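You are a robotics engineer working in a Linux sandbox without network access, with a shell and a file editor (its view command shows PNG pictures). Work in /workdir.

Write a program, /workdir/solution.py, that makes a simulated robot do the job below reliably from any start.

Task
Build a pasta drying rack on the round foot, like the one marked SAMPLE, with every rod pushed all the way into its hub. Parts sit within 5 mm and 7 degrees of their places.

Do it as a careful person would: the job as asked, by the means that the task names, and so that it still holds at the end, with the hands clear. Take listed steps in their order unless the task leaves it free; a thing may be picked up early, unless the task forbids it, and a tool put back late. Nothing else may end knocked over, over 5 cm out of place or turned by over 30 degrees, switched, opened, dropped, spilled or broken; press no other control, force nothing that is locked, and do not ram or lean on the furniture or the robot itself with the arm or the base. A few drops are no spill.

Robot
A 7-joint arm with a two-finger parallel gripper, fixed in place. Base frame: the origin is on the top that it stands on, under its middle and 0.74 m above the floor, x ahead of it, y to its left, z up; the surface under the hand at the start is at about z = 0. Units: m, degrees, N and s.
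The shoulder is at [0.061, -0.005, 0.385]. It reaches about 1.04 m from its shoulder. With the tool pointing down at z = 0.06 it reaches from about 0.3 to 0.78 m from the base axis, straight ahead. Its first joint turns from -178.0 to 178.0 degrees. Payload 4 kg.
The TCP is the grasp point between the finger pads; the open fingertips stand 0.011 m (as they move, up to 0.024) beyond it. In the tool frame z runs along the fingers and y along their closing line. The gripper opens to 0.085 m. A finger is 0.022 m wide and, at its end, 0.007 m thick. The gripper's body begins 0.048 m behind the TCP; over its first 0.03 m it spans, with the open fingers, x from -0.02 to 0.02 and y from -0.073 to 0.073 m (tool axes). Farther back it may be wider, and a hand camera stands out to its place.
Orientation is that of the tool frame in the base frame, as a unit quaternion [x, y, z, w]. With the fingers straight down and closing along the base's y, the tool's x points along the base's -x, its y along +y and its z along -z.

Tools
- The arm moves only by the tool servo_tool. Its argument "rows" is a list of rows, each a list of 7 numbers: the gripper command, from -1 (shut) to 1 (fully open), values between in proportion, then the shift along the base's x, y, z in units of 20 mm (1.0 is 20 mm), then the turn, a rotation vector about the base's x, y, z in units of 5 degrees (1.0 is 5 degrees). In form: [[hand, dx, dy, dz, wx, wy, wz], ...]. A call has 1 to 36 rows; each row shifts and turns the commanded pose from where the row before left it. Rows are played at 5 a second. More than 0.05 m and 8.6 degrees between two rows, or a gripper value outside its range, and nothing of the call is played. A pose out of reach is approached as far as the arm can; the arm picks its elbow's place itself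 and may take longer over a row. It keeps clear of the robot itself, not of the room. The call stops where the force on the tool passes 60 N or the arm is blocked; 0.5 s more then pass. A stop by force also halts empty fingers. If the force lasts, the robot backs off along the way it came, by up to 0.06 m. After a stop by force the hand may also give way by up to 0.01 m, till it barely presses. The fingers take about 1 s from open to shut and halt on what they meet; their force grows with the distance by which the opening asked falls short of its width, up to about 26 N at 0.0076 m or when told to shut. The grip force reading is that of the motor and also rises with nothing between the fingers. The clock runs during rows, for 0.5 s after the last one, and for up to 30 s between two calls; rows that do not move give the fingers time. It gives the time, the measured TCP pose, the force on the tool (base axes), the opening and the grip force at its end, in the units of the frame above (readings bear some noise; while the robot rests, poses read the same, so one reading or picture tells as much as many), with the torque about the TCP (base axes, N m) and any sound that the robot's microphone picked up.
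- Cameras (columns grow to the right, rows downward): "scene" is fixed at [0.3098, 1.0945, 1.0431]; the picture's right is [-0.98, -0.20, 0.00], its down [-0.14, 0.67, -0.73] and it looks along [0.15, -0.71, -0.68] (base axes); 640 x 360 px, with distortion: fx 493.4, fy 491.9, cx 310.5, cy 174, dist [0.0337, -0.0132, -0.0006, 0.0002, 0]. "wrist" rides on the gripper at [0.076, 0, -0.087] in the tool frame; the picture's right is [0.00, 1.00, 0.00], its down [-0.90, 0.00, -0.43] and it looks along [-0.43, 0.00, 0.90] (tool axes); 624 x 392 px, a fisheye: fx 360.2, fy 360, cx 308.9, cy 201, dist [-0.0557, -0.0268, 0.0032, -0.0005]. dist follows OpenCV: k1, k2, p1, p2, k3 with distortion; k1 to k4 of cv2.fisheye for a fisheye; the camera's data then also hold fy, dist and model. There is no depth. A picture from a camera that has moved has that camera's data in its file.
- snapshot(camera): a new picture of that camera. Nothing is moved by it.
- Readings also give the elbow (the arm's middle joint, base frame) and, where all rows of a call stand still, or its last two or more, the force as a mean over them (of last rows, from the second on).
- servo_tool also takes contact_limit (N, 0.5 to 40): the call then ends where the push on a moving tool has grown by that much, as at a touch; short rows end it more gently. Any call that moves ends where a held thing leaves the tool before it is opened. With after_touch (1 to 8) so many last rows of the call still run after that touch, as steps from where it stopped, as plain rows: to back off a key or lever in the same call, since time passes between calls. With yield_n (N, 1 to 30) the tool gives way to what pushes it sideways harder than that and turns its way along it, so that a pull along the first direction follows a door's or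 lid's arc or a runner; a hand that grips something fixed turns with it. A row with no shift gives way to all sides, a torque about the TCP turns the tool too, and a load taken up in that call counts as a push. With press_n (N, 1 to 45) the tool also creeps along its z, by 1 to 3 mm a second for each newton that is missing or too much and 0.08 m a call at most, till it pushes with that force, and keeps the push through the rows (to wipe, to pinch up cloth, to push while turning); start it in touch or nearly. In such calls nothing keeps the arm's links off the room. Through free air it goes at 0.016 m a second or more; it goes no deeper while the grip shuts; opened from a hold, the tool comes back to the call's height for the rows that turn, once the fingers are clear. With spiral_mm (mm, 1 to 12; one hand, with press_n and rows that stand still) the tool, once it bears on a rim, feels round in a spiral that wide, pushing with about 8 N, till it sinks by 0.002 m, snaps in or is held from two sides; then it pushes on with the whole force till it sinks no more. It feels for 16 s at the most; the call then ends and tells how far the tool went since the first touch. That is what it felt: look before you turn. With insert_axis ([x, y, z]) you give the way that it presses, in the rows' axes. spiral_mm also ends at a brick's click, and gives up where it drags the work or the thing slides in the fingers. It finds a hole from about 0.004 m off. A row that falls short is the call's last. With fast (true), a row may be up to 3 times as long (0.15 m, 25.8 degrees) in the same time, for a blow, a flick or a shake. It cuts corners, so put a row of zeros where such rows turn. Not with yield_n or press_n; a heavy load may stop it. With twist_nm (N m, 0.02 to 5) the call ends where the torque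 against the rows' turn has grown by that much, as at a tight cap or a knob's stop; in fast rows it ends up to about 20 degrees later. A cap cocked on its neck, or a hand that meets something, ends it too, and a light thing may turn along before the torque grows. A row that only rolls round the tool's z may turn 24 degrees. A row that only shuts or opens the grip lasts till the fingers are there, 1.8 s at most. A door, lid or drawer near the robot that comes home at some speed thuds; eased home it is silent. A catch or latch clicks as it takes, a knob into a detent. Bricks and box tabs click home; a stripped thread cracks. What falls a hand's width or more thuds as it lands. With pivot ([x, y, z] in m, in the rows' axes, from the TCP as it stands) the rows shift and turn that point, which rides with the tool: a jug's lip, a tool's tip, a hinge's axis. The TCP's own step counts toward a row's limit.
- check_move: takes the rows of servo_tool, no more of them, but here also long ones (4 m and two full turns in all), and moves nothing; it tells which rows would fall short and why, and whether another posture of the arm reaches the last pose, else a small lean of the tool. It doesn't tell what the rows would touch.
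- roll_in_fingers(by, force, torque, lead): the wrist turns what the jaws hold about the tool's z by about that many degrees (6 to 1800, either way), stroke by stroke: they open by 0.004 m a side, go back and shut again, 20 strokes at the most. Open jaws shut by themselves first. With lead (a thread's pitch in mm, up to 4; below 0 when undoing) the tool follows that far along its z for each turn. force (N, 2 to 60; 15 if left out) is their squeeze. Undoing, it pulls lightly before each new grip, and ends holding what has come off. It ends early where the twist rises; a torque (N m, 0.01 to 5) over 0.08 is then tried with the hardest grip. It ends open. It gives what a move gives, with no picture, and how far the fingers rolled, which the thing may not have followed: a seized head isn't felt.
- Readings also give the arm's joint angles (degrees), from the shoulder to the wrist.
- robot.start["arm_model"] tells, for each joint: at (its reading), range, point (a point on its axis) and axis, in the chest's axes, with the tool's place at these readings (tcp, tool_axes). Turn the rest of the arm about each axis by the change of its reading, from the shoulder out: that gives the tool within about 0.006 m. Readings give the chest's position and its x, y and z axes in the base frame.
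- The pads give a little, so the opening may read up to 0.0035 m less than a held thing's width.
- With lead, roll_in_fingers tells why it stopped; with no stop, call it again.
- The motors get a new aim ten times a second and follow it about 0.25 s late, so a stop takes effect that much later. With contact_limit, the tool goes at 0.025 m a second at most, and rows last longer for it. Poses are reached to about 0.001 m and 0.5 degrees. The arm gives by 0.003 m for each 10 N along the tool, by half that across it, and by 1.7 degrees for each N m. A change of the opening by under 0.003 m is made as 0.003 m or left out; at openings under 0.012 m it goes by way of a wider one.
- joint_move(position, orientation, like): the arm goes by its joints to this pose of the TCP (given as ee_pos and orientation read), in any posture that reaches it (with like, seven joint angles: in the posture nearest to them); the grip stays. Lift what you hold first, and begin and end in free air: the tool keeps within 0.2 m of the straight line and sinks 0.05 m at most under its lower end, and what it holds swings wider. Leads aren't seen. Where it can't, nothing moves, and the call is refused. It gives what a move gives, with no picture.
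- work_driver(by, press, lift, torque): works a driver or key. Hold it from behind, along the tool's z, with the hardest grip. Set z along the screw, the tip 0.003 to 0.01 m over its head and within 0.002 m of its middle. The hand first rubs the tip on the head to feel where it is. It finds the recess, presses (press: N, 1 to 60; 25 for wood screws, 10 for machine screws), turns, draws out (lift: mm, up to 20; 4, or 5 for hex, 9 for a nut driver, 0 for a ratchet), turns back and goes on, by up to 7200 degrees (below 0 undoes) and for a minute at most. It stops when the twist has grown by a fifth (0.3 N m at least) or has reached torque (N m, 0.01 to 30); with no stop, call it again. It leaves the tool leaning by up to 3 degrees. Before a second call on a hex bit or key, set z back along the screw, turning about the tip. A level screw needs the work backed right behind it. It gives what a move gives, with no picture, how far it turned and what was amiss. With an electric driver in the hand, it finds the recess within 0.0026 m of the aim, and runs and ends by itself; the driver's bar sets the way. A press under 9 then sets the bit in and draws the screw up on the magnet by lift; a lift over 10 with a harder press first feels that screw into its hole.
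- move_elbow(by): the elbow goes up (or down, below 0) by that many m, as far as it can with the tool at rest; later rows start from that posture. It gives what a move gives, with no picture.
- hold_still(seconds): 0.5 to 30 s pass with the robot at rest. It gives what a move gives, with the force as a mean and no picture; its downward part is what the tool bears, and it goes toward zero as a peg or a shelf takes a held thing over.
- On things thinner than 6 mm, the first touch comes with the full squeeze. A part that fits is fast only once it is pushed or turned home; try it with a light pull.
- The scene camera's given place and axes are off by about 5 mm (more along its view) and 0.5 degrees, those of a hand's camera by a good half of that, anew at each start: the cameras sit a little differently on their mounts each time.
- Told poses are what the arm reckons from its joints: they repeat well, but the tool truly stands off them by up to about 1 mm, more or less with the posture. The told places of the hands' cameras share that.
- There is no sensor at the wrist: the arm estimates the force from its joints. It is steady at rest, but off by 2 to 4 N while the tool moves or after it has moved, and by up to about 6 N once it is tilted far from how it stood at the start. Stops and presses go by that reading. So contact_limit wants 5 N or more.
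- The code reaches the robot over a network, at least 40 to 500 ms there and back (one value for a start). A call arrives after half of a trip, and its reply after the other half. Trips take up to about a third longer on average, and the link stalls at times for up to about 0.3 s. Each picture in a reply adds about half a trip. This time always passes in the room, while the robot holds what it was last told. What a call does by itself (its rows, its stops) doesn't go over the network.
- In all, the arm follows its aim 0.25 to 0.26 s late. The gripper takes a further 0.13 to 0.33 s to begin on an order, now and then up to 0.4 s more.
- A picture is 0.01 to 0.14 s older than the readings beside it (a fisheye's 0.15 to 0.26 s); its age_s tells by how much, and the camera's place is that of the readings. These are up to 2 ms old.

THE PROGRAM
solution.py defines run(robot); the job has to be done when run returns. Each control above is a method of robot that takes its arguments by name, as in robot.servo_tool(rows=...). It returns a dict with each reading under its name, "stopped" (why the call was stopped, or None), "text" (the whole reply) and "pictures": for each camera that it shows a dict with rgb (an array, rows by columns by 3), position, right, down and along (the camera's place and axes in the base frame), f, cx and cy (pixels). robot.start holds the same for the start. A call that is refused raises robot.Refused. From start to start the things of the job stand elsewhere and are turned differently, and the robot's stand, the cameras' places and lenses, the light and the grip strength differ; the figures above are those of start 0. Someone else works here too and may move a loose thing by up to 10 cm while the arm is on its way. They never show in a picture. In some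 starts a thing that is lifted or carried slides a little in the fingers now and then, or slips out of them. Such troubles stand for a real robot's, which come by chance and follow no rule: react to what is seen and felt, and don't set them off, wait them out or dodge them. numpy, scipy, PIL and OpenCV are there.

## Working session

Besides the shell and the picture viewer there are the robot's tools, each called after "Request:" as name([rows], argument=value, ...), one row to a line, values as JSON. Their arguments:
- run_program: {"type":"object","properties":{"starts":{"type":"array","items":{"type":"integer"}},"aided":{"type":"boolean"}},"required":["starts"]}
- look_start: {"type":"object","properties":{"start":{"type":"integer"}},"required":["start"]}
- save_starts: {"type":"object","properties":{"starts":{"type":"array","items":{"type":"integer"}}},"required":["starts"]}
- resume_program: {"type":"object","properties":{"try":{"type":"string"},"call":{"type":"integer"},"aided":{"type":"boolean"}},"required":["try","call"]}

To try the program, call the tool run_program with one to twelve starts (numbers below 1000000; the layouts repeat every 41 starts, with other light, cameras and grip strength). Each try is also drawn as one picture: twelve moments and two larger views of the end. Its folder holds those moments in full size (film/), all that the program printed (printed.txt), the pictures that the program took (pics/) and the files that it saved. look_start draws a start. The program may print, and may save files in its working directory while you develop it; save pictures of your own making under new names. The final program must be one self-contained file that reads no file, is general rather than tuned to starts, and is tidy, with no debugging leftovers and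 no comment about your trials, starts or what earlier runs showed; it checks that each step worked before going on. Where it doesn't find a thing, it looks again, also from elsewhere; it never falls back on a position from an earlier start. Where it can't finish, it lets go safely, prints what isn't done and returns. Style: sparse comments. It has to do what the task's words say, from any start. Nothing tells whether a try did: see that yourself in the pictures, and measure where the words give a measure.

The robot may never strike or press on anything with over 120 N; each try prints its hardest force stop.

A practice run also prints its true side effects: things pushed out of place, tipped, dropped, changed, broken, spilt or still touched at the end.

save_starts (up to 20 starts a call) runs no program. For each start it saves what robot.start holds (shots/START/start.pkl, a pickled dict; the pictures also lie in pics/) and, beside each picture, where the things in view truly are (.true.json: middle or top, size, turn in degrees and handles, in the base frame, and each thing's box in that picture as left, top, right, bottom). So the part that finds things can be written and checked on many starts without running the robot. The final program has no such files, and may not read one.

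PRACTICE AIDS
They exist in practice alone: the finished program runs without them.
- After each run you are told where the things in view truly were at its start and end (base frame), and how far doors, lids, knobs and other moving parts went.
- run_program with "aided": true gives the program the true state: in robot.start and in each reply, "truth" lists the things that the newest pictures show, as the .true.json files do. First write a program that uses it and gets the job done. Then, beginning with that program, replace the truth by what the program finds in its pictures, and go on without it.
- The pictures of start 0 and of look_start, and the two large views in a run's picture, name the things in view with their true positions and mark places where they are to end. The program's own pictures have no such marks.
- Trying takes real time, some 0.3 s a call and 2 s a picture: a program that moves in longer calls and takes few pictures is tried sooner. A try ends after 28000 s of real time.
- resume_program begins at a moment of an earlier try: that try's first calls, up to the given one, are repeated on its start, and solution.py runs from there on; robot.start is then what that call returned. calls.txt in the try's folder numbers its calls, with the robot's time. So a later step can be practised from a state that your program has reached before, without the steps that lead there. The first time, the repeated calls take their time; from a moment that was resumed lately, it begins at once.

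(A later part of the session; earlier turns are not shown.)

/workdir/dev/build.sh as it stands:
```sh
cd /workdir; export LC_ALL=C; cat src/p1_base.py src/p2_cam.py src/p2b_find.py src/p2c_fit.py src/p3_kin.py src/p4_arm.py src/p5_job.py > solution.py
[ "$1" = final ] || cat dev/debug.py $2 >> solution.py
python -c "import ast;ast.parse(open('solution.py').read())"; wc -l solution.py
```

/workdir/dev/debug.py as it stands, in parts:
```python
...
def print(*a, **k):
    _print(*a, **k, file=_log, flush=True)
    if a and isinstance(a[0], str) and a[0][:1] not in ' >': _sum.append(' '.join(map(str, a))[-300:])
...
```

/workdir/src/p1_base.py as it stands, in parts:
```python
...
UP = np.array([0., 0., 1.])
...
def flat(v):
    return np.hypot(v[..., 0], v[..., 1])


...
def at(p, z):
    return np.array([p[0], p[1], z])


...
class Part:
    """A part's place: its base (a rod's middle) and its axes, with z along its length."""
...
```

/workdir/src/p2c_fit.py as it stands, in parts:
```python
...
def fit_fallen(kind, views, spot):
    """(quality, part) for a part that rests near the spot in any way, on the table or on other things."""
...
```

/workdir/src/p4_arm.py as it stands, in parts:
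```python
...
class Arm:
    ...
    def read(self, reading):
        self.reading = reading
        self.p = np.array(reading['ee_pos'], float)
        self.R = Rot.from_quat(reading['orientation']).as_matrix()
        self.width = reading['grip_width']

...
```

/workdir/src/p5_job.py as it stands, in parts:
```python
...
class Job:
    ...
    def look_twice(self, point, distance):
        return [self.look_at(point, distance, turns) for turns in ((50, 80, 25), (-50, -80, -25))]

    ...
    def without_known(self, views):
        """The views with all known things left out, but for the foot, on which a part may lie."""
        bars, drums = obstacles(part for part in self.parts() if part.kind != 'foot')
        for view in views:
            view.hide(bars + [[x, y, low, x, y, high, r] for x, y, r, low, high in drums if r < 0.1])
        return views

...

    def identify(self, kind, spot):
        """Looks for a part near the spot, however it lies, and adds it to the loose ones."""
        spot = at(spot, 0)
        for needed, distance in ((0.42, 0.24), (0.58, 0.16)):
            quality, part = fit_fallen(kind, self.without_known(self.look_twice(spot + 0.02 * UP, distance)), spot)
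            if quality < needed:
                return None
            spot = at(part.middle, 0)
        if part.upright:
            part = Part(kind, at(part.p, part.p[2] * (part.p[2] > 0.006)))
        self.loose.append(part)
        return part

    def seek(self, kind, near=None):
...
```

View /workdir/pics/a.png

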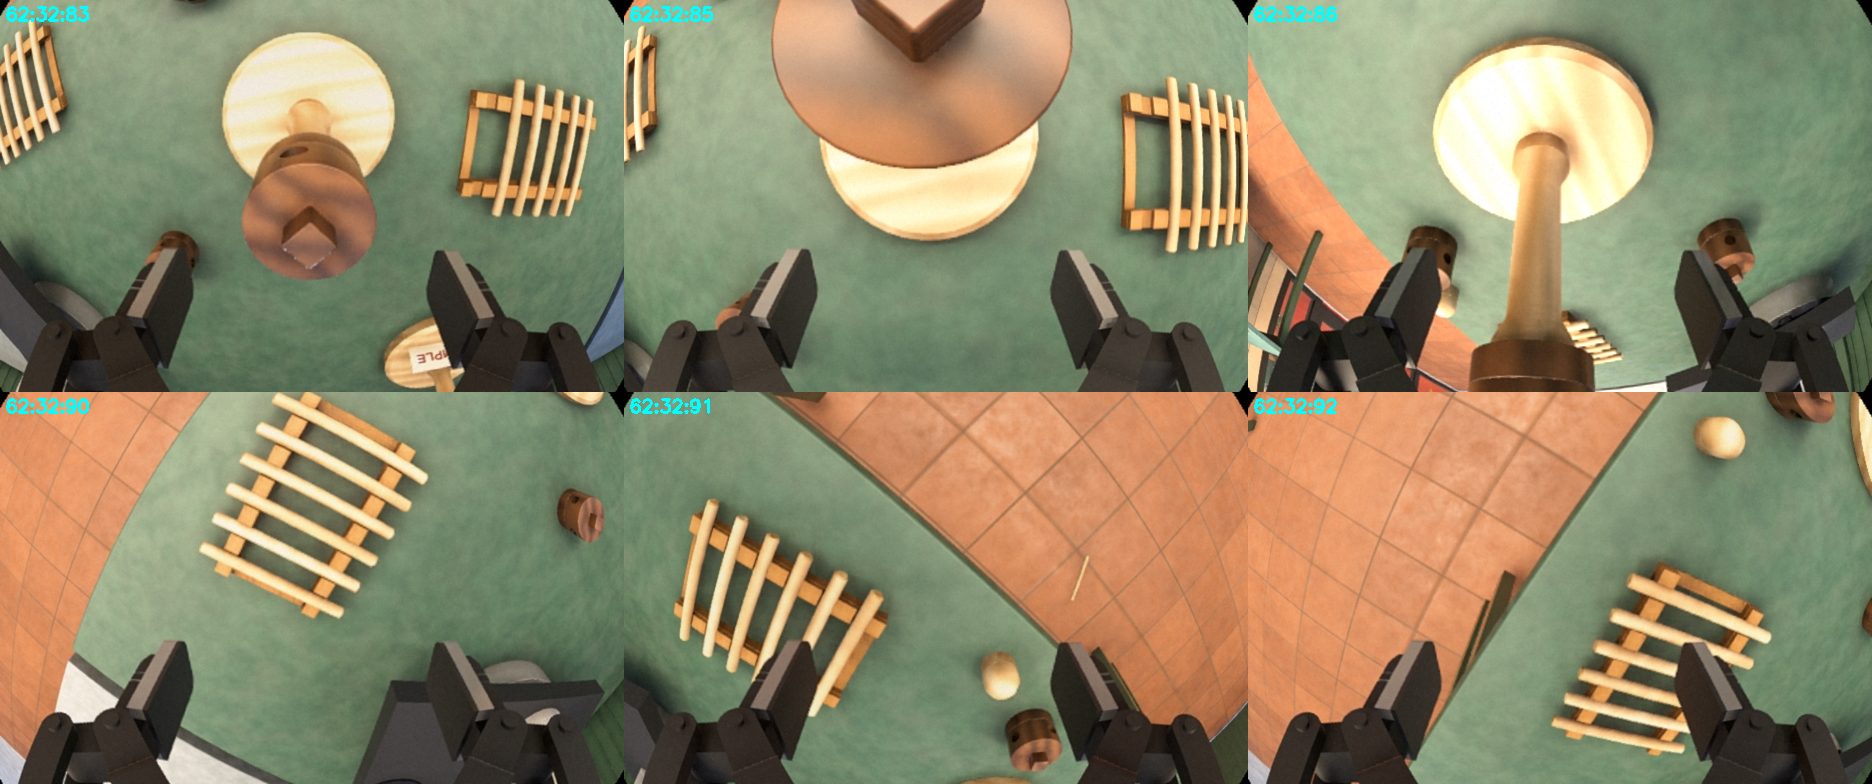

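```bash
cd /workdir && cat > dev/idstat.py <<'E'
import glob,re,numpy as np
for f in sorted(glob.glob('runs/0[3-6]*_start*/log.txt')):
    L=open(f).read().split('\n'); seq=[]
    for i,l in enumerate(L):
        if l.startswith('> identify'): seq=[]
        m=re.match(r'\s+fit_fallen (\w+) \S+ \[([^\]]*)\] -> \[([\d.]+),\w+\[([^\]]*)\].*array\(\[([^\]]*)\]',l)
        if m:
            k=m[1]; spot=np.array(m[2].split(),float); q=float(m[3]); p=np.array(m[4].split(),float)/1e3; ax=np.array(m[5].split(','),float)
            mid=p+ax*{'foot':.012,'post':.08,'hub':.023,'knob':.02,'rod':0}[k]
            seq.append(q)
            if len(seq)==2 and q>=.58:
                nxt=[x for x in L[i:] if x.startswith('Setback') or x.startswith('  pick '+k)][:1]
                print(f.split('/')[1],k,'%.2f %.2f'%tuple(seq),'d=%.0f'%(1e3*np.hypot(*(mid-spot)[:2])),nxt[0][:28] if nxt else '')
E
python dev/idstat.py | awk '{split($5,a,"="); if (a[2]>6) print}' | head -70; python dev/idstat.py | wc -l
```

```text
032_start1 knob 0.60 0.69 d=7   pick knob[ 209.4 -582.2   
032_start13 rod 0.47 0.80 d=128 Setback: the arm did not get
032_start13 rod 0.53 0.64 d=117   pick rod[279.8 299.9   6. 
032_start13 rod 0.43 0.62 d=139   pick rod[279.8 299.9   6. 
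032_start2 rod 0.67 0.59 d=124 Setback: the arm did not get
032_start2 rod 1.00 0.94 d=51 Setback: the arm did not get
038_start17 rod 0.80 0.90 d=96 Setback: a rod is not where 
038_start17 rod 0.95 0.90 d=94 Setback: a rod is not where 
038_start17 rod 0.96 0.67 d=9 Setback: a rod is not where 
038_start17 rod 0.55 0.63 d=45 Setback: a rod is not where 
048_start35 rod 0.56 0.72 d=43 Setback: the rod is out of r
055_start23 rod 0.65 0.93 d=86   pick rod[395.8 166.7  18.3
055_start23 rod 0.68 0.97 d=25   pick rod[559.7 243.7   5.3
055_start9 rod 0.84 0.87 d=15   pick rod[201.9 484.1   3.6
055_start9 knob 0.73 0.59 d=93 Setback: a knob is not where
056_start12 rod 0.68 0.96 d=85   pick rod[519.6 313.4  17.7
056_start12 hub 0.54 0.61 d=9 Setback: the hub is out of r
056_start23 rod 0.64 0.91 d=108   pick rod[397.1 166.2  18.1
056_start31 knob 0.50 0.60 d=125 Setback: a knob is not where
056_start34 hub 0.61 0.62 d=12 Setback: a hub is not where 
056_start34 hub 0.60 0.65 d=56 Setback: a hub is not where 
056_start34 hub 0.76 0.60 d=11 Setback: the fingers missed 
056_start34 hub 0.62 0.59 d=23 Setback: the fingers missed 
056_start34 hub 0.64 0.61 d=31 Setback: a hub is not where 
056_start5 hub 0.50 0.61 d=33 Setback: a hub is not where 
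062_start12 hub 0.43 0.72 d=116 Setback: a hub is not where 
062_start32 rod 0.64 0.58 d=114 Setback: the fingers missed 
062_start32 rod 0.58 0.62 d=145 Setback: the fingers missed 
062_start32 rod 0.60 0.60 d=96 Setback: a rod is not where 
062_start32 rod 0.59 0.62 d=68   pick rod[ 745.8 -129.1   1
062_start32 rod 0.56 0.59 d=101 Setback: a rod is not where 
062_start32 rod 0.68 0.65 d=83 Setback: the fingers missed 
062_start32 rod 0.59 0.61 d=90 Setback: a rod is not where 
062_start32 rod 0.70 0.73 d=73   pick rod[ 719.3 -109.    1
062_start32 rod 0.66 0.62 d=115 Setback: a rod is not where 
062_start32 rod 0.53 0.59 d=77 Setback: a rod is not where 
062_start32 rod 0.49 0.62 d=68 Setback: a rod is not where 
062_start32 rod 0.59 0.59 d=11 Setback: the rod is out of r
153
```

```bash
cd /workdir && cp -r src src_v9 && python - <<'E'
f='src/p5_job.py'; s=open(f).read()
old=s[s.index('    def identify(self'):s.index('        if part.upright:\n            part = Part(kind, at(part.p')]
new='''    def identify(self, kind, spot):
        """Looks for a part near the spot, however it lies; once two looks agree, it is added to the loose ones."""
        spot = at(spot, 0)
        for again, (needed, distance) in enumerate(((0.42, 0.24), (0.58, 0.16), (0.58, 0.16))):
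            quality, part = fit_fallen(kind, self.without_known(self.look_twice(spot + 0.02 * UP, distance)), spot)
            if quality < needed:
                return None
            if again and flat(part.middle - spot) < 0.02:
                break
            spot = at(part.middle, 0)
        else:
            return None
'''
open(f,'w').write(s.replace(old,new))
E
sed -n 196,216p src/p5_job.py; time python dev/fake.py 4 4 4 8 2>&1 | tail -15
```

```text
        return False

    def identify(self, kind, spot):
        """Looks for a part near the spot, however it lies; once two looks agree, it is added to the loose ones."""
        spot = at(spot, 0)
        for again, (needed, distance) in enumerate(((0.42, 0.24), (0.58, 0.16), (0.58, 0.16))):
            quality, part = fit_fallen(kind, self.without_known(self.look_twice(spot + 0.02 * UP, distance)), spot)
            if quality < needed:
                return None
            if again and flat(part.middle - spot) < 0.02:
                break
            spot = at(part.middle, 0)
        else:
            return None
        if part.upright:
            part = Part(kind, at(part.p, part.p[2] * (part.p[2] > 0.006)))
        self.loose.append(part)
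        return part

    def seek(self, kind, near=None):
        """Finds one more part of the kind: near where it was last, else anywhere on the table."""
True 051_start43 hub v61 s1 tilt90 az-27 r0.33 dir-38 rack0.19 n4 picks 2  [46, 41] 6
post 4 / 4 picks [0 0 2 2] setbacks [4] t 0.9
hub 4 / 4 picks [0 0 4] setbacks [4] t 2.3
knob 4 / 4 picks [0 0 1 3] setbacks [4] t 3.4
rod 8 / 8 picks [0 0 5 3] setbacks [8] t 1.0
real	0m19.431s
user	0m35.082s
sys	0m1.016s
```

```bash
cd /workdir && bash dev/build.sh final && cp solution.py solution_063.bak && grep -n "pickle\|open(\|truth" solution.py; python -m pyflakes solution.py 2>/dev/null | head; tail -12 solution.py
```

```text
2016 solution.py


def run(robot):
    job = Job(robot)
    try:
        job.build()
    except Trouble as trouble:
        print(f'Giving up: {trouble}.')
        with contextlib.suppress(Trouble, ValueError, robot.Refused):
            job.free_hand()
    left = [ORDER[level] if hole is None else f'a rod of hub {level - 1}' for level, hole in job.pending()]
    print(f'Not in place: {", ".join(left)}.' if left else 'The rack is built.')
```

Request:
run_program(starts=[108,109,110,111,112,113,114,115,116,117,118,119])

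```text
start 108: the program ran to its end; ended at 1150 s after 546 calls; force stops 0; side effects: none; picture: runs/063_start108/film.png
truly, at the start (base frame, m): round rack foot middle [0.399, 0.01, 0.02], turned 3.0 degrees; rack post middle [0.268, -0.058, 0.083], turned -52.0 degrees; rack hub middle [0.53, -0.134, 0.031], turned -167.0 degrees; drying rod middle [0.485, -0.481, 0.018], turned 99.0 degrees; drying rod middle [0.48, -0.451, 0.018], turned 99.0 degrees; drying rod middle [0.475, -0.419, 0.018], turned 99.0 degrees; drying rod middle [0.471, -0.388, 0.018], turned 99.0 degrees; rack hub middle [0.559, -0.016, 0.031], turned 104.0 degrees; drying rod middle [0.466, -0.356, 0.018], turned 99.0 degrees; drying rod middle [0.461, -0.325, 0.018], turned 99.0 degrees; drying rod middle [0.434, 0.221, 0.018], turned 82.0 degrees; drying rod middle [0.438, 0.253, 0.018], turned 82.0 degrees; rack hub middle [0.154, 0.235, 0.031], turned 2.0 degrees; drying rod middle [0.442, 0.285, 0.018], turned 82.0 degrees; drying rod middle [0.447, 0.316, 0.018], turned 82.0 degrees; drying rod middle [0.451, 0.348, 0.018], turned 82.0 degrees
truly, at the end (base frame, m): round rack foot middle [0.461, 0.075, 0.02], turned 11.0 degrees; rack post middle [0.461, 0.075, 0.107], turned 11.0 degrees; rack hub middle [0.461, 0.075, 0.251], turned -50.0 degrees; drying rod middle [0.545, 0.047, 0.293], turned -109.0 degrees; drying rod middle [0.379, 0.104, 0.292], turned 71.0 degrees; drying rod middle [0.434, -0.009, 0.292], turned 162.0 degrees; drying rod middle [0.49, 0.158, 0.292], turned -18.0 degrees; rack hub middle [0.461, 0.075, 0.205], turned 100.0 degrees; drying rod middle [0.52, 0.009, 0.246], turned -138.0 degrees; drying rod middle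 [0.404, 0.142, 0.246], turned 41.0 degrees; drying rod middle [0.548, 0.092, 0.2], turned -80.0 degrees; drying rod middle [0.374, 0.059, 0.2], turned 101.0 degrees; rack hub middle [0.462, 0.075, 0.296], turned 71.0 degrees; drying rod middle [0.445, 0.162, 0.2], turned 11.0 degrees; drying rod middle [0.479, -0.012, 0.2], turned -167.0 degrees; drying rod middle [0.528, 0.133, 0.246], turned -49.0 degrees
The rack is built.

start 109: the program ran to its end; ended at 302 s after 132 calls; force stops 0; side effects: none; picture: runs/063_start109/film.png
truly, at the start (base frame, m): round rack foot middle [0.386, 0.239, 0.02], turned 117.0 degrees; rack post middle [0.261, 0.067, 0.083], turned 175.0 degrees; rack hub middle [0.398, 0.434, 0.031], turned 132.0 degrees; drying rod middle [0.718, 0.155, 0.018], turned 143.0 degrees; drying rod middle [0.694, 0.173, 0.018], turned 143.0 degrees; drying rod middle [0.669, 0.192, 0.018], turned 143.0 degrees; drying rod middle [0.643, 0.211, 0.018], turned 143.0 degrees; rack hub middle [-0.017, 0.257, 0.031], turned -122.0 degrees; drying rod middle [0.617, 0.23, 0.018], turned 143.0 degrees; drying rod middle [0.592, 0.25, 0.018], turned 143.0 degrees; drying rod middle [0.246, 0.493, 0.018], turned 169.0 degrees; drying rod middle [0.215, 0.499, 0.018], turned 169.0 degrees; rack hub middle [0.061, 0.359, 0.031], turned -47.0 degrees; drying rod middle [0.183, 0.505, 0.018], turned 169.0 degrees; drying rod middle [0.152, 0.511, 0.018], turned 169.0 degrees; drying rod middle [0.12, 0.518, 0.018], turned 169.0 degrees
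truly, at the end (base frame, m): round rack foot middle [0.467, 0.294, 0.02], turned 117.0 degrees; rack post middle [0.261, 0.067, 0.083], turned 175.0 degrees; rack hub middle [0.398, 0.434, 0.031], turned 132.0 degrees; drying rod middle [0.718, 0.155, 0.018], turned 143.0 degrees; drying rod middle [0.694, 0.173, 0.018], turned 143.0 degrees; drying rod middle [0.669, 0.192, 0.018], turned 143.0 degrees; drying rod middle [0.643, 0.211, 0.018], turned 143.0 degrees; rack hub middle [-0.017, 0.257, 0.031], turned -122.0 degrees; drying rod middle [0.617, 0.23, 0.018], turned 143.0 degrees; drying rod middle [0.592, 0.25, 0.018], turned 143.0 degrees; drying rod middle [0.246, 0.493, 0.018], turned 169.0 degrees; drying rod middle [0.215, 0.499, 0.018], turned 169.0 degrees; rack hub middle [0.061, 0.359, 0.031], turned -47.0 degrees; drying rod middle [0.183, 0.505, 0.018], turned 169.0 degrees; drying rod middle [0.152, 0.511, 0.018], turned 169.0 degrees; drying rod middle [0.12, 0.518, 0.018], turned 169.0 degrees
Setback: the fingers missed the foot.
Setback: the hub is out of reach.
Setback: the hub is out of reach.
Setback: the hub is out of reach.
Setback: the hub is out of reach.
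Setback: the hub is out of reach.
Setback: the hub is out of reach.
Setback: the hub is out of reach.
Setback: the hub is out of reach.
Giving up: too many setbacks.
Not in place: post, hub, a rod of hub 1, a rod of hub 1, a rod of hub 1, a rod of hub 1, hub, a rod of hub 2, a rod of hub 2, a rod of hub 2, a rod of hub 2, hub, a rod of hub 3, a rod of hub 3, a rod of hub 3, a rod of hub 3, knob.

start 110: the program ran to its end; ended at 1207 s after 670 calls; force stops 0; side effects: none; picture: runs/063_start110/film.png
truly, at the start (base frame, m): round rack foot middle [0.464, 0.072, 0.02], turned 45.0 degrees; rack post middle [0.529, -0.11, 0.083], turned -148.0 degrees; rack hub middle [0.596, 0.256, 0.031], turned -71.0 degrees; drying rod middle [0.777, -0.13, 0.018], turned 127.0 degrees; drying rod middle [0.759, -0.106, 0.018], turned 127.0 degrees; drying rod middle [0.739, -0.08, 0.018], turned 127.0 degrees; drying rod middle [0.72, -0.055, 0.018], turned 127.0 degrees; rack hub middle [0.516, 0.328, 0.031], turned 100.0 degrees; drying rod middle [0.701, -0.029, 0.018], turned 127.0 degrees; drying rod middle [0.682, -0.004, 0.018], turned 127.0 degrees; drying rod middle [0.354, 0.405, 0.018], turned 114.0 degrees; drying rod middle [0.341, 0.434, 0.018], turned 114.0 degrees; rack hub middle [0.266, 0.157, 0.031], turned -77.0 degrees; drying rod middle [0.328, 0.463, 0.018], turned 114.0 degrees; drying rod middle [0.314, 0.493, 0.018], turned 114.0 degrees; drying rod middle [0.301, 0.522, 0.018], turned 114.0 degrees
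truly, at the end (base frame, m): round rack foot middle [0.461, 0.09, 0.02], turned 53.0 degrees; rack hub middle [0.461, 0.091, 0.251], turned 83.0 degrees; drying rod middle [0.549, 0.079, 0.246], turned -97.0 degrees; drying rod middle [0.451, 0.003, 0.246], turned 173.0 degrees; drying rod middle [0.532, 0.037, 0.2], turned -126.0 degrees; drying rod middle [0.392, 0.145, 0.2], turned 52.0 degrees; rack hub middle [0.462, 0.091, 0.296], turned -157.0 degrees; drying rod middle [0.405, 0.022, 0.2], turned 141.0 degrees; drying rod middle [0.515, 0.16, 0.2], turned -37.0 degrees; drying rod middle [0.473, 0.178, 0.246], turned -8.0 degrees; drying rod middle [0.374, 0.102, 0.246], turned 82.0 degrees; rack hub middle [0.461, 0.09, 0.205], turned -37.0 degrees; drying rod middle [0.428, 0.172, 0.292], turned 22.0 degrees; drying rod middle [0.496, 0.009, 0.292], turned -157.0 degrees; drying rod middle [0.38, 0.057, 0.292], turned 113.0 degrees; drying rod middle [0.543, 0.125, 0.292], turned -69.0 degrees
The rack is built.

start 111: the program ran to its end; ended at 1186 s after 610 calls; force stops 0; side effects: none; picture: runs/063_start111/film.png
truly, at the start (base frame, m): round rack foot middle [0.4, 0.293, 0.02], turned -162.0 degrees; rack post middle [0.51, 0.178, 0.083], turned -1.0 degrees; rack hub middle [0.523, 0.384, 0.031], turned -125.0 degrees; drying rod middle [0.747, -0.033, 0.018], turned 153.0 degrees; drying rod middle [0.72, -0.019, 0.018], turned 153.0 degrees; drying rod middle [0.692, -0.005, 0.018], turned 153.0 degrees; drying rod middle [0.663, 0.009, 0.018], turned 153.0 degrees; rack hub middle [0.083, 0.367, 0.031], turned 148.0 degrees; drying rod middle [0.635, 0.024, 0.018], turned 153.0 degrees; drying rod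 middle [0.606, 0.038, 0.018], turned 153.0 degrees; drying rod middle [0.392, 0.493, 0.018], turned 130.0 degrees; drying rod middle [0.371, 0.518, 0.018], turned 130.0 degrees; rack hub middle [0.181, 0.257, 0.031], turned 34.0 degrees; drying rod middle [0.351, 0.542, 0.018], turned 130.0 degrees; drying rod middle [0.33, 0.567, 0.018], turned 130.0 degrees; drying rod middle [0.309, 0.591, 0.018], turned 130.0 degrees
truly, at the end (base frame, m): round rack foot middle [0.4, 0.293, 0.02], turned -161.0 degrees; rack post middle [0.4, 0.293, 0.107], turned 20.0 degrees; rack hub middle [0.401, 0.293, 0.205], turned -160.0 degrees; drying rod middle [0.488, 0.276, 0.292], turned 78.0 degrees; drying rod middle [0.315, 0.31, 0.292], turned 79.0 degrees; drying rod middle [0.385, 0.206, 0.292], turned 170.0 degrees; drying rod middle [0.417, 0.38, 0.292], turned -10.0 degrees; rack hub middle [0.401, 0.293, 0.296], turned 171.0 degrees; drying rod middle [0.467, 0.235, 0.246], turned -131.0 degrees; drying rod middle [0.342, 0.227, 0.246], turned 138.0 degrees; drying rod middle [0.484, 0.322, 0.2], turned -71.0 degrees; drying rod middle [0.317, 0.264, 0.2], turned 108.0 degrees; rack hub middle [0.401, 0.293, 0.251], turned 140.0 degrees; drying rod middle [0.372, 0.376, 0.2], turned 18.0 degrees; drying rod middle [0.429, 0.209, 0.2], turned -162.0 degrees; drying rod middle [0.458, 0.36, 0.246], turned -41.0 degrees
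Setback: the rod slid in the fingers.
The rack is built.

start 112: the program ran to its end; ended at 1196 s after 610 calls; force stops 0; side effects: none; picture: runs/063_start112/film.png
truly, at the start (base frame, m): round rack foot middle [0.546, 0.181, 0.02], turned 49.0 degrees; rack post middle [0.363, 0.092, 0.083], turned -70.0 degrees; rack hub middle [0.286, 0.055, 0.031], turned 175.0 degrees; drying rod middle [0.665, -0.244, 0.018], turned 108.0 degrees; drying rod middle [0.656, -0.215, 0.018], turned 108.0 degrees; drying rod middle [0.646, -0.184, 0.018], turned 108.0 degrees; drying rod middle [0.636, -0.154, 0.018], turned 108.0 degrees; rack hub middle [0.327, -0.039, 0.031], turned 176.0 degrees; drying rod middle [0.627, -0.124, 0.018], turned 108.0 degrees; drying rod middle [0.617, -0.093, 0.018], turned 108.0 degrees; drying rod middle [0.415, 0.297, 0.018], turned 132.0 degrees; drying rod middle [0.394, 0.321, 0.018], turned 132.0 degrees; rack hub middle [0.193, 0.311, 0.031], turned 114.0 degrees; drying rod middle [0.373, 0.344, 0.018], turned 132.0 degrees; drying rod middle [0.351, 0.368, 0.018], turned 132.0 degrees; drying rod middle [0.33, 0.392, 0.018], turned 132.0 degrees
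truly, at the end (base frame, m): round rack foot middle [0.546, 0.181, 0.02], turned 50.0 degrees; rack post middle [0.546, 0.181, 0.107], turned -40.0 degrees; rack hub middle [0.546, 0.181, 0.205], turned -131.0 degrees; drying rod middle [0.629, 0.211, 0.292], turned 111.0 degrees; drying rod middle [0.463, 0.152, 0.292], turned 110.0 degrees; drying rod middle [0.576, 0.098, 0.292], turned -160.0 degrees; drying rod middle [0.518, 0.265, 0.292], turned 19.0 degrees; rack hub middle [0.547, 0.181, 0.251], turned 169.0 degrees; drying rod middle [0.46, 0.197, 0.246], turned 80.0 degrees; drying rod middle [0.564, 0.268, 0.246], turned -11.0 degrees; drying rod middle [0.604, 0.248, 0.2], turned -41.0 degrees; drying rod middle [0.488, 0.114, 0.2], turned 139.0 degrees; rack hub middle [0.546, 0.181, 0.296], turned -161.0 degrees; drying rod middle [0.48, 0.239, 0.2], turned 48.0 degrees; drying rod middle [0.614, 0.124, 0.2], turned -129.0 degrees; drying rod middle [0.53, 0.094, 0.246], turned 170.0 degrees
The rack is built.

start 113: the program ran to its end; ended at 1177 s after 664 calls; force stops 0; side effects: none; picture: runs/063_start113/film.png
truly, at the start (base frame, m): round rack foot middle [0.34, 0.047, 0.02], turned -69.0 degrees; rack post middle [0.496, -0.096, 0.083], turned -175.0 degrees; rack hub middle [0.6, -0.009, 0.031], turned 137.0 degrees; drying rod middle [0.588, -0.336, 0.018], turned 74.0 degrees; drying rod middle [0.596, -0.307, 0.018], turned 74.0 degrees; drying rod middle [0.605, -0.276, 0.018], turned 74.0 degrees; drying rod middle [0.614, -0.245, 0.018], turned 74.0 degrees; rack hub middle [0.569, 0.119, 0.031], turned -16.0 degrees; drying rod middle [0.622, -0.215, 0.018], turned 74.0 degrees; drying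 rod middle [0.631, -0.184, 0.018], turned 74.0 degrees; drying rod middle [0.444, 0.318, 0.018], turned 101.0 degrees; drying rod middle [0.438, 0.349, 0.018], turned 101.0 degrees; rack hub middle [0.471, 0.195, 0.031], turned -19.0 degrees; drying rod middle [0.432, 0.381, 0.018], turned 101.0 degrees; drying rod middle [0.426, 0.412, 0.018], turned 101.0 degrees; drying rod middle [0.42, 0.443, 0.018], turned 101.0 degrees
truly, at the end (base frame, m): round rack foot middle [0.461, 0.046, 0.02], turned -63.0 degrees; rack post middle [0.461, 0.046, 0.107], turned -154.0 degrees; rack hub middle [0.461, 0.047, 0.251], turned 146.0 degrees; drying rod middle [0.373, 0.053, 0.292], turned 85.0 degrees; drying rod middle [0.467, 0.135, 0.292], turned -3.0 degrees; drying rod middle [0.388, 0.096, 0.246], turned 57.0 degrees; drying rod middle [0.509, 0.121, 0.246], turned -33.0 degrees; rack hub middle [0.461, 0.046, 0.205], turned -64.0 degrees; drying rod middle [0.501, -0.032, 0.2], turned -152.0 degrees; drying rod middle [0.381, 0.007, 0.2], turned 117.0 degrees; drying rod middle [0.54, 0.086, 0.2], turned -63.0 degrees; drying rod middle [0.422, 0.126, 0.2], turned 26.0 degrees; rack hub middle [0.461, 0.047, 0.296], turned -4.0 degrees; drying rod middle [0.412, -0.027, 0.246], turned 146.0 degrees; drying rod middle [0.535, -0.001, 0.246], turned -122.0 degrees; drying rod middle [0.456, -0.041, 0.292], turned 177.0 degrees
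The rack is built.

start 114: the program ran to its end; ended at 1303 s after 701 calls; force stops 0; side effects: none; picture: runs/063_start114/film.png
truly, at the start (base frame, m): round rack foot middle [0.555, 0.038, 0.02], turned 157.0 degrees; rack post middle [0.77, 0.073, 0.083], turned 127.0 degrees; rack hub middle [0.552, 0.222, 0.031], turned -23.0 degrees; drying rod middle [0.822, -0.183, 0.018], turned 144.0 degrees; drying rod middle [0.798, -0.165, 0.018], turned 144.0 degrees; drying rod middle [0.772, -0.146, 0.018], turned 144.0 degrees; drying rod middle [0.746, -0.127, 0.018], turned 144.0 degrees; rack hub middle [0.332, -0.002, 0.031], turned 60.0 degrees; drying rod middle [0.721, -0.108, 0.018], turned 144.0 degrees; drying rod middle [0.695, -0.089, 0.018], turned 144.0 degrees; drying rod middle [0.344, 0.289, 0.018], turned 159.0 degrees; drying rod middle [0.314, 0.301, 0.018], turned 159.0 degrees; rack hub middle [0.422, 0.156, 0.031], turned -77.0 degrees; drying rod middle [0.285, 0.312, 0.018], turned 159.0 degrees; drying rod middle [0.255, 0.323, 0.018], turned 159.0 degrees; drying rod middle [0.225, 0.335, 0.018], turned 159.0 degrees
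truly, at the end (base frame, m): round rack foot middle [0.555, 0.039, 0.02], turned 159.0 degrees; rack post middle [0.556, 0.039, 0.107], turned 158.0 degrees; rack hub middle [0.556, 0.039, 0.296], turned -141.0 degrees; drying rod middle [0.469, 0.027, 0.246], turned 98.0 degrees; drying rod middle [0.543, 0.126, 0.246], turned 10.0 degrees; drying rod middle [0.638, 0.007, 0.2], turned 69.0 degrees; drying rod middle [0.474, 0.071, 0.2], turned 69.0 degrees; rack hub middle [0.556, 0.039, 0.251], turned -172.0 degrees; drying rod middle [0.524, -0.043, 0.2], turned 159.0 degrees; drying rod middle [0.589, 0.12, 0.2], turned -22.0 degrees; drying rod middle [0.57, -0.048, 0.246], turned -171.0 degrees; drying rod middle [0.643, 0.054, 0.246], turned -80.0 degrees; rack hub middle [0.556, 0.039, 0.205], turned -22.0 degrees; drying rod middle [0.501, 0.108, 0.292], turned 39.0 degrees; drying rod middle [0.61, -0.03, 0.293], turned 38.0 degrees; drying rod middle [0.487, -0.016, 0.293], turned -51.0 degrees
Setback: the fingers missed the hub.
Setback: the rack is not where it was.
Setback: a rod did not go into its hole.
The rack is built.

start 115: the program ran to its end; ended at 1057 s after 536 calls; force stops 0; side effects: none; picture: runs/063_start115/film.png
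truly, at the start (base frame, m): round rack foot middle [0.346, 0.254, 0.02], turned 127.0 degrees; rack post middle [0.457, 0.066, 0.083], turned 115.0 degrees; rack hub middle [0.491, 0.288, 0.031], turned -112.0 degrees; drying rod middle [0.646, 0.056, 0.018], turned 121.0 degrees; drying rod middle [0.631, 0.082, 0.018], turned 121.0 degrees; drying rod middle [0.614, 0.109, 0.018], turned 121.0 degrees; drying rod middle [0.598, 0.137, 0.018], turned 121.0 degrees; rack hub middle [0.114, 0.53, 0.031], turned 135.0 degrees; drying rod middle [0.582, 0.164, 0.018], turned 121.0 degrees; drying rod middle [0.565, 0.192, 0.018], turned 121.0 degrees; drying rod middle [0.365, 0.435, 0.018], turned 118.0 degrees; drying rod middle [0.35, 0.463, 0.018], turned 118.0 degrees; rack hub middle [0.017, 0.334, 0.031], turned 59.0 degrees; drying rod middle [0.335, 0.492, 0.018], turned 118.0 degrees; drying rod middle [0.32, 0.52, 0.018], turned 118.0 degrees; drying rod middle [0.305, 0.548, 0.018], turned 118.0 degrees
truly, at the end (base frame, m): round rack foot middle [0.346, 0.254, 0.02], turned 128.0 degrees; rack post middle [0.346, 0.254, 0.107], turned 129.0 degrees; rack hub middle [0.347, 0.254, 0.205], turned -141.0 degrees; drying rod middle [0.434, 0.267, 0.293], turned -82.0 degrees; drying rod middle [0.26, 0.24, 0.292], turned 99.0 degrees; drying rod middle [0.335, 0.341, 0.292], turned 8.0 degrees; drying rod middle [0.266, 0.288, 0.246], turned 68.0 degrees; rack hub middle [0.347, 0.254, 0.296], turned -171.0 degrees; drying rod middle [0.38, 0.336, 0.246], turned -21.0 degrees; drying rod middle [0.292, 0.324, 0.2], turned 38.0 degrees; drying rod middle [0.416, 0.308, 0.2], turned -52.0 degrees; drying rod middle [0.278, 0.198, 0.2], turned 129.0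 degrees; rack hub middle [0.347, 0.254, 0.251], turned 159.0 degrees; drying rod middle [0.402, 0.185, 0.2], turned -141.0 degrees; drying rod middle [0.315, 0.172, 0.246], turned 159.0 degrees; drying rod middle [0.429, 0.222, 0.246], turned -111.0 degrees
The rack is built.

start 116: the program ran to its end; ended at 1139 s after 623 calls; force stops 0; side effects: none; picture: runs/063_start116/film.png
truly, at the start (base frame, m): round rack foot middle [0.23, 0.247, 0.02], turned -145.0 degrees; rack post middle [0.584, 0.006, 0.083], turned -178.0 degrees; rack hub middle [0.303, 0.514, 0.031], turned -105.0 degrees; drying rod middle [0.679, 0.129, 0.018], turned 146.0 degrees; drying rod middle [0.654, 0.146, 0.018], turned 146.0 degrees; drying rod middle [0.627, 0.163, 0.018], turned 146.0 degrees; drying rod middle [0.601, 0.181, 0.018], turned 146.0 degrees; rack hub middle [0.398, 0.456, 0.031], turned 54.0 degrees; drying rod middle [0.574, 0.199, 0.018], turned 146.0 degrees; drying rod middle [0.547, 0.216, 0.018], turned 146.0 degrees; drying rod middle [0.165, 0.394, 0.018], turned 144.0 degrees; drying rod middle [0.14, 0.413, 0.018], turned 144.0 degrees; rack hub middle [0.409, 0.317, 0.031], turned 123.0 degrees; drying rod middle [0.114, 0.432, 0.018], turned 144.0 degrees; drying rod middle [0.088, 0.45, 0.018], turned 144.0 degrees; drying rod middle [0.062, 0.469, 0.018], turned 144.0 degrees
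truly, at the end (base frame, m): round rack foot middle [0.28, 0.347, 0.02], turned -141.0 degrees; rack post middle [0.28, 0.347, 0.107], turned 128.0 degrees; rack hub middle [0.28, 0.348, 0.296], turned -81.0 degrees; drying rod middle [0.367, 0.362, 0.293], turned -81.0 degrees; drying rod middle [0.193, 0.335, 0.292], turned 99.0 degrees; drying rod middle [0.293, 0.261, 0.292], turned -171.0 degrees; drying rod middle [0.268, 0.435, 0.292], turned 8.0 degrees; rack hub middle [0.28, 0.348, 0.251], turned 68.0 degrees; drying rod middle [0.362, 0.316, 0.246], turned -110.0 degrees; drying rod middle [0.198, 0.38, 0.246], turned 69.0 degrees; drying rod middle [0.348, 0.403, 0.2], turned -50.0 degrees; drying rod middle [0.211, 0.292, 0.2], turned 129.0 degrees; rack hub middle [0.28, 0.347, 0.205], turned 128.0 degrees; drying rod middle [0.226, 0.417, 0.2], turned 38.0 degrees; drying rod middle [0.335, 0.278, 0.2], turned 38.0 degrees; drying rod middle [0.312, 0.43, 0.246], turned -22.0 degrees
The rack is built.

start 117: the program ran to its end; ended at 1247 s after 640 calls; force stops 0; side effects: none; picture: runs/063_start117/film.png
truly, at the start (base frame, m): round rack foot middle [0.619, 0.189, 0.02], turned 6.0 degrees; rack post middle [0.639, 0.009, 0.083], turned -63.0 degrees; rack hub middle [0.385, -0.033, 0.031], turned -130.0 degrees; drying rod middle [0.816, -0.151, 0.018], turned 151.0 degrees; drying rod middle [0.789, -0.136, 0.018], turned 151.0 degrees; drying rod middle [0.762, -0.121, 0.018], turned 151.0 degrees; drying rod middle [0.734, -0.105, 0.018], turned 151.0 degrees; rack hub middle [0.424, 0.17, 0.031], turned -116.0 degrees; drying rod middle [0.706, -0.089, 0.018], turned 151.0 degrees; drying rod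 middle [0.678, -0.074, 0.018], turned 151.0 degrees; drying rod middle [0.427, 0.373, 0.018], turned 153.0 degrees; drying rod middle [0.398, 0.388, 0.018], turned 153.0 degrees; rack hub middle [0.277, 0.17, 0.031], turned -70.0 degrees; drying rod middle [0.37, 0.402, 0.018], turned 153.0 degrees; drying rod middle [0.342, 0.417, 0.018], turned 153.0 degrees; drying rod middle [0.313, 0.432, 0.018], turned 153.0 degrees
truly, at the end (base frame, m): round rack foot middle [0.551, 0.135, 0.02], turned 15.0 degrees; rack post middle [0.551, 0.134, 0.107], turned -75.0 degrees; rack hub middle [0.551, 0.135, 0.251], turned -46.0 degrees; drying rod middle [0.466, 0.159, 0.292], turned 75.0 degrees; drying rod middle [0.573, 0.22, 0.292], turned -14.0 degrees; drying rod middle [0.488, 0.197, 0.246], turned 46.0 degrees; drying rod middle [0.613, 0.197, 0.246], turned 133.0 degrees; rack hub middle [0.551, 0.135, 0.205], turned -165.0 degrees; drying rod middle [0.528, 0.22, 0.2], turned 16.0 degrees; drying rod middle [0.636, 0.158, 0.2], turned 106.0 degrees; drying rod middle [0.465, 0.112, 0.2], turned 104.0 degrees; drying rod middle [0.573, 0.049, 0.2], turned -166.0 degrees; rack hub middle [0.551, 0.135, 0.296], turned -16.0 degrees; drying rod middle [0.488, 0.073, 0.246], turned 134.0 degrees; drying rod middle [0.613, 0.072, 0.246], turned -135.0 degrees; drying rod middle [0.527, 0.05, 0.293], turned 164.0 degrees
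The rack is built.

start 118: the program ran to its end; ended at 1151 s after 581 calls; force stops 0; side effects: none; picture: runs/063_start118/film.png
truly, at the start (base frame, m): round rack foot middle [0.363, 0.19, 0.02], turned 129.0 degrees; rack post middle [0.677, -0.121, 0.083], turned 25.0 degrees; rack hub middle [0.509, 0.23, 0.031], turned -103.0 degrees; drying rod middle [0.622, 0.0, 0.018], turned 157.0 degrees; drying rod middle [0.594, 0.012, 0.018], turned 157.0 degrees; drying rod middle [0.565, 0.024, 0.018], turned 157.0 degrees; drying rod middle [0.535, 0.036, 0.018], turned 157.0 degrees; rack hub middle [0.302, 0.022, 0.031], turned 147.0 degrees; drying rod middle [0.506, 0.049, 0.018], turned 157.0 degrees; drying rod middle [0.476, 0.061, 0.018], turned 157.0 degrees; drying rod middle [0.311, 0.362, 0.018], turned 133.0 degrees; drying rod middle [0.29, 0.386, 0.018], turned 133.0 degrees; rack hub middle [0.214, 0.661, 0.031], turned 108.0 degrees; drying rod middle [0.268, 0.409, 0.018], turned 133.0 degrees; drying rod middle [0.246, 0.433, 0.018], turned 133.0 degrees; drying rod middle [0.224, 0.456, 0.018], turned 133.0 degrees
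truly, at the end (base frame, m): round rack foot middle [0.37, 0.241, 0.02], turned 126.0 degrees; rack post middle [0.37, 0.241, 0.107], turned 35.0 degrees; rack hub middle [0.37, 0.241, 0.205], turned -145.0 degrees; drying rod middle [0.458, 0.25, 0.293], turned -85.0 degrees; drying rod middle [0.282, 0.234, 0.292], turned -86.0 degrees; drying rod middle [0.378, 0.154, 0.292], turned -174.0 degrees; drying rod middle [0.45, 0.204, 0.246], turned 64.0 degrees; rack hub middle [0.37, 0.242, 0.251], turned -115.0 degrees; drying rod middle [0.332, 0.162, 0.246], turned -26.0 degrees; drying rod middle [0.421, 0.17, 0.2], turned 35.0 degrees; drying rod middle [0.442, 0.292, 0.2], turned -54.0 degrees; drying rod middle [0.298, 0.19, 0.2], turned 125.0 degrees; rack hub middle [0.37, 0.242, 0.296], turned -176.0 degrees; drying rod middle [0.319, 0.314, 0.2], turned 34.0 degrees; drying rod middle [0.405, 0.322, 0.246], turned -23.0 degrees; drying rod middle [0.29, 0.279, 0.246], turned 66.0 degrees
The rack is built.

start 119: the program ran to its end; ended at 1162 s after 582 calls; force stops 0; side effects: none; picture: runs/063_start119/film.png
truly, at the start (base frame, m): round rack foot middle [0.412, 0.156, 0.02], turned -150.0 degrees; rack post middle [0.604, -0.004, 0.083], turned -164.0 degrees; rack hub middle [0.439, 0.354, 0.031], turned 83.0 degrees; drying rod middle [0.744, 0.062, 0.018], turned 143.0 degrees; drying rod middle [0.719, 0.08, 0.018], turned 143.0 degrees; drying rod middle [0.694, 0.099, 0.018], turned 143.0 degrees; drying rod middle [0.668, 0.118, 0.018], turned 143.0 degrees; rack hub middle [0.171, 0.116, 0.031], turned -132.0 degrees; drying rod middle [0.642, 0.137, 0.018], turned 143.0 degrees; drying rod middle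 [0.616, 0.156, 0.018], turned 143.0 degrees; drying rod middle [0.205, 0.357, 0.018], turned 118.0 degrees; drying rod middle [0.19, 0.386, 0.018], turned 118.0 degrees; rack hub middle [0.305, 0.311, 0.031], turned 157.0 degrees; drying rod middle [0.175, 0.414, 0.018], turned 118.0 degrees; drying rod middle [0.159, 0.442, 0.018], turned 118.0 degrees; drying rod middle [0.144, 0.47, 0.018], turned 118.0 degrees
truly, at the end (base frame, m): round rack foot middle [0.412, 0.157, 0.02], turned -151.0 degrees; rack post middle [0.412, 0.157, 0.107], turned -152.0 degrees; rack hub middle [0.412, 0.157, 0.251], turned 58.0 degrees; drying rod middle [0.487, 0.111, 0.246], turned -122.0 degrees; drying rod middle [0.367, 0.082, 0.246], turned 151.0 degrees; drying rod middle [0.455, 0.08, 0.2], turned -150.0 degrees; drying rod middle [0.37, 0.235, 0.2], turned 29.0 degrees; rack hub middle [0.413, 0.157, 0.296], turned -92.0 degrees; drying rod middle [0.335, 0.115, 0.2], turned 120.0 degrees; drying rod middle [0.489, 0.2, 0.2], turned -61.0 degrees; drying rod middle [0.457, 0.233, 0.246], turned -30.0 degrees; drying rod middle [0.338, 0.204, 0.246], turned 59.0 degrees; rack hub middle [0.412, 0.157, 0.205], turned 118.0 degrees; drying rod middle [0.416, 0.246, 0.292], turned -1.0 degrees; drying rod middle [0.411, 0.069, 0.292], turned 179.0 degrees; drying rod middle [0.325, 0.16, 0.292], turned 89.0 degrees
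The rack is built.
```

```bash
cd /workdir && cat dev/ends.py dev/ends2.py dev/P.py && python dev/ends2.py 63; ls runs/063_start109 runs/063_start109/pics | head -100; tail -50 runs/063_start109/calls.txt | cut -c1-170
```

```text
import sys,glob,cv2,numpy as np
ims=[]
for d in sorted(sum([glob.glob(f'runs/{int(a):03d}_start*') for a in sys.argv[1:]],[])):
    f=max(glob.glob(d+'/pics/*wrist*.[pj][np]g'),key=lambda f:int(f.split('/')[-1].split('_')[0]))
    im=cv2.resize(cv2.imread(f),(468,294),interpolation=cv2.INTER_AREA); cv2.putText(im,d[5:],(5,20),0,.6,(255,255,0),2); ims.append(im)
while len(ims)%4: ims.append(ims[0]*0)
cv2.imwrite('pics/a.png',np.vstack([np.hstack(ims[k:k+4]) for k in range(0,len(ims),4)]))
import sys,glob,cv2,numpy as np
ims=[]
for d in sorted(sum([glob.glob(f'runs/{int(a):03d}_start*') for a in sys.argv[1:]],[])):
    im=cv2.imread(d+'/film.png')[620:980,:640]
    im=cv2.resize(im,(480,270),interpolation=cv2.INTER_AREA); cv2.putText(im,d[5:],(5,20),0,.6,(255,255,0),2); ims.append(im)
    im=cv2.imread(d+'/film.png')[600:1000,640:]
    ims[-1]=cv2.resize(im,(480,300),interpolation=cv2.INTER_AREA); cv2.putText(ims[-1],d[5:],(5,290),0,.6,(255,255,0),2)
while len(ims)%4: ims.append(ims[0]*0)
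cv2.imwrite('pics/a.png',np.vstack([np.hstack(ims[k:k+4]) for k in range(0,len(ims),4)]))
exec(open('/workdir/dev/L.py').read())
def pv(r,s,n,opening=0.046,mount=np.zeros(6)):
    b=f'{run_dir(r,s)}/pics/{n:03d}_wrist'
    d=json.load(open(b+'.json')); d['rgb']=cv2.imread(b+'.png')[:,:,::-1]
    e,A=lens_frame(d); R=A.T@np.array([[0,1,0],[-.9026,0,-.4305],[-.4305,0,.9026]]); p=e-R@[.076,0,-.0855]
    v=View(d,p,R,opening,mount); v.n=n; return v
def nums(r,s): return sorted(int(os.path.basename(f)[:-10]) for f in glob.glob(f'{run_dir(r,s)}/pics/*_wrist.png'))
def times(r,s): return {int(l.split()[0]):float(l.split()[1]) for l in open(run_dir(r,s)+'/calls.txt')}
def show(r,s,ns,cols=3,scale=1):
    ims=[]
    for n in ns:
        im=cv2.imread(f'{run_dir(r,s)}/pics/{n:03d}_wrist.png'); im=cv2.resize(im,None,fx=scale,fy=scale,interpolation=cv2.INTER_AREA); cv2.putText(im,str(n),(5,20),0,.6,(255,255,0),2); ims.append(im)
    tile(ims,cols)
runs/063_start109:
calls.txt
film
film.png
pics
printed.txt
solution.py

runs/063_start109/pics:
000_scene.json
000_scene.png
000_wrist.json
000_wrist.png
005_wrist.json
005_wrist.png
007_wrist.json
007_wrist.png
011_wrist.json
011_wrist.png
014_wrist.json
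014_wrist.png
016_wrist.json
016_wrist.png
019_wrist.json
019_wrist.png
022_wrist.json
022_wrist.png
024_wrist.json
024_wrist.png
028_wrist.json
028_wrist.png
032_wrist.json
032_wrist.png
034_wrist.json
034_wrist.png
037_wrist.json
037_wrist.png
041_wrist.json
041_wrist.png
043_wrist.json
043_wrist.png
046_wrist.json
046_wrist.png
049_wrist.json
049_wrist.png
051_wrist.json
051_wrist.png
054_wrist.json
054_wrist.png
057_wrist.json
057_wrist.png
060_wrist.json
060_wrist.png
064_wrist.json
064_wrist.png
070_wrist.json
070_wrist.png
073_wrist.json
073_wrist.png
076_wrist.json
076_wrist.png
078_wrist.json
078_wrist.png
082_wrist.json
082_wrist.png
087_wrist.json
087_wrist.png
094_wrist.json
094_wrist.png
103_wrist.json
103_wrist.png
104_wrist.json
104_wrist.png
110_wrist.json
110_wrist.png
112_wrist.json
112_wrist.png
113_wrist.json
113_wrist.png
117_wrist.json
117_wrist.png
120_wrist.json
120_wrist.png
122_wrist.json
122_wrist.png
125_wrist.json
125_wrist.png
128_wrist.json
128_wrist.png
129_wrist.json
129_wrist.png
132_wrist.json
132_wrist.png
135_wrist.json
135_wrist.png
136_wrist.json
136_wrist.png
139_wrist.json
139_wrist.png
142_wrist.json
83 192.7 s servo_tool
84 195.8 s servo_tool
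85 198.8 s servo_tool
86 200.5 s move_elbow
87 201.4 s snapshot
88 205.7 s servo_tool
89 206.6 s snapshot
90 208.9 s snapshot
91 210.2 s servo_tool
92 214.3 s servo_tool
93 215.2 s snapshot
94 217.9 s servo_tool
95 220.6 s servo_tool
96 221.5 s snapshot
97 224.1 s snapshot
98 225.3 s servo_tool
99 229.5 s servo_tool
100 230.3 s snapshot
101 234.6 s servo_tool
102 235.5 s snapshot
103 238.1 s snapshot
104 239.4 s servo_tool
105 243.5 s servo_tool
106 244.3 s snapshot
107 248.7 s servo_tool
108 249.5 s snapshot
109 252.1 s snapshot
110 253.4 s servo_tool
111 257.5 s servo_tool
112 258.4 s snapshot
113 262.7 s servo_tool
114 263.6 s snapshot
115 266.2 s snapshot
116 267.5 s servo_tool
117 270.4 s servo_tool
118 273.3 s servo_tool
119 274.1 s snapshot
120 277.2 s servo_tool
121 280.1 s servo_tool
122 281.0 s snapshot
123 283.4 s snapshot
124 284.7 s servo_tool
125 287.6 s servo_tool
126 290.5 s servo_tool
127 291.4 s snapshot
128 294.5 s servo_tool
129 297.4 s servo_tool
130 298.3 s snapshot
131 300.9 s snapshot
132 302.2 s servo_tool
```

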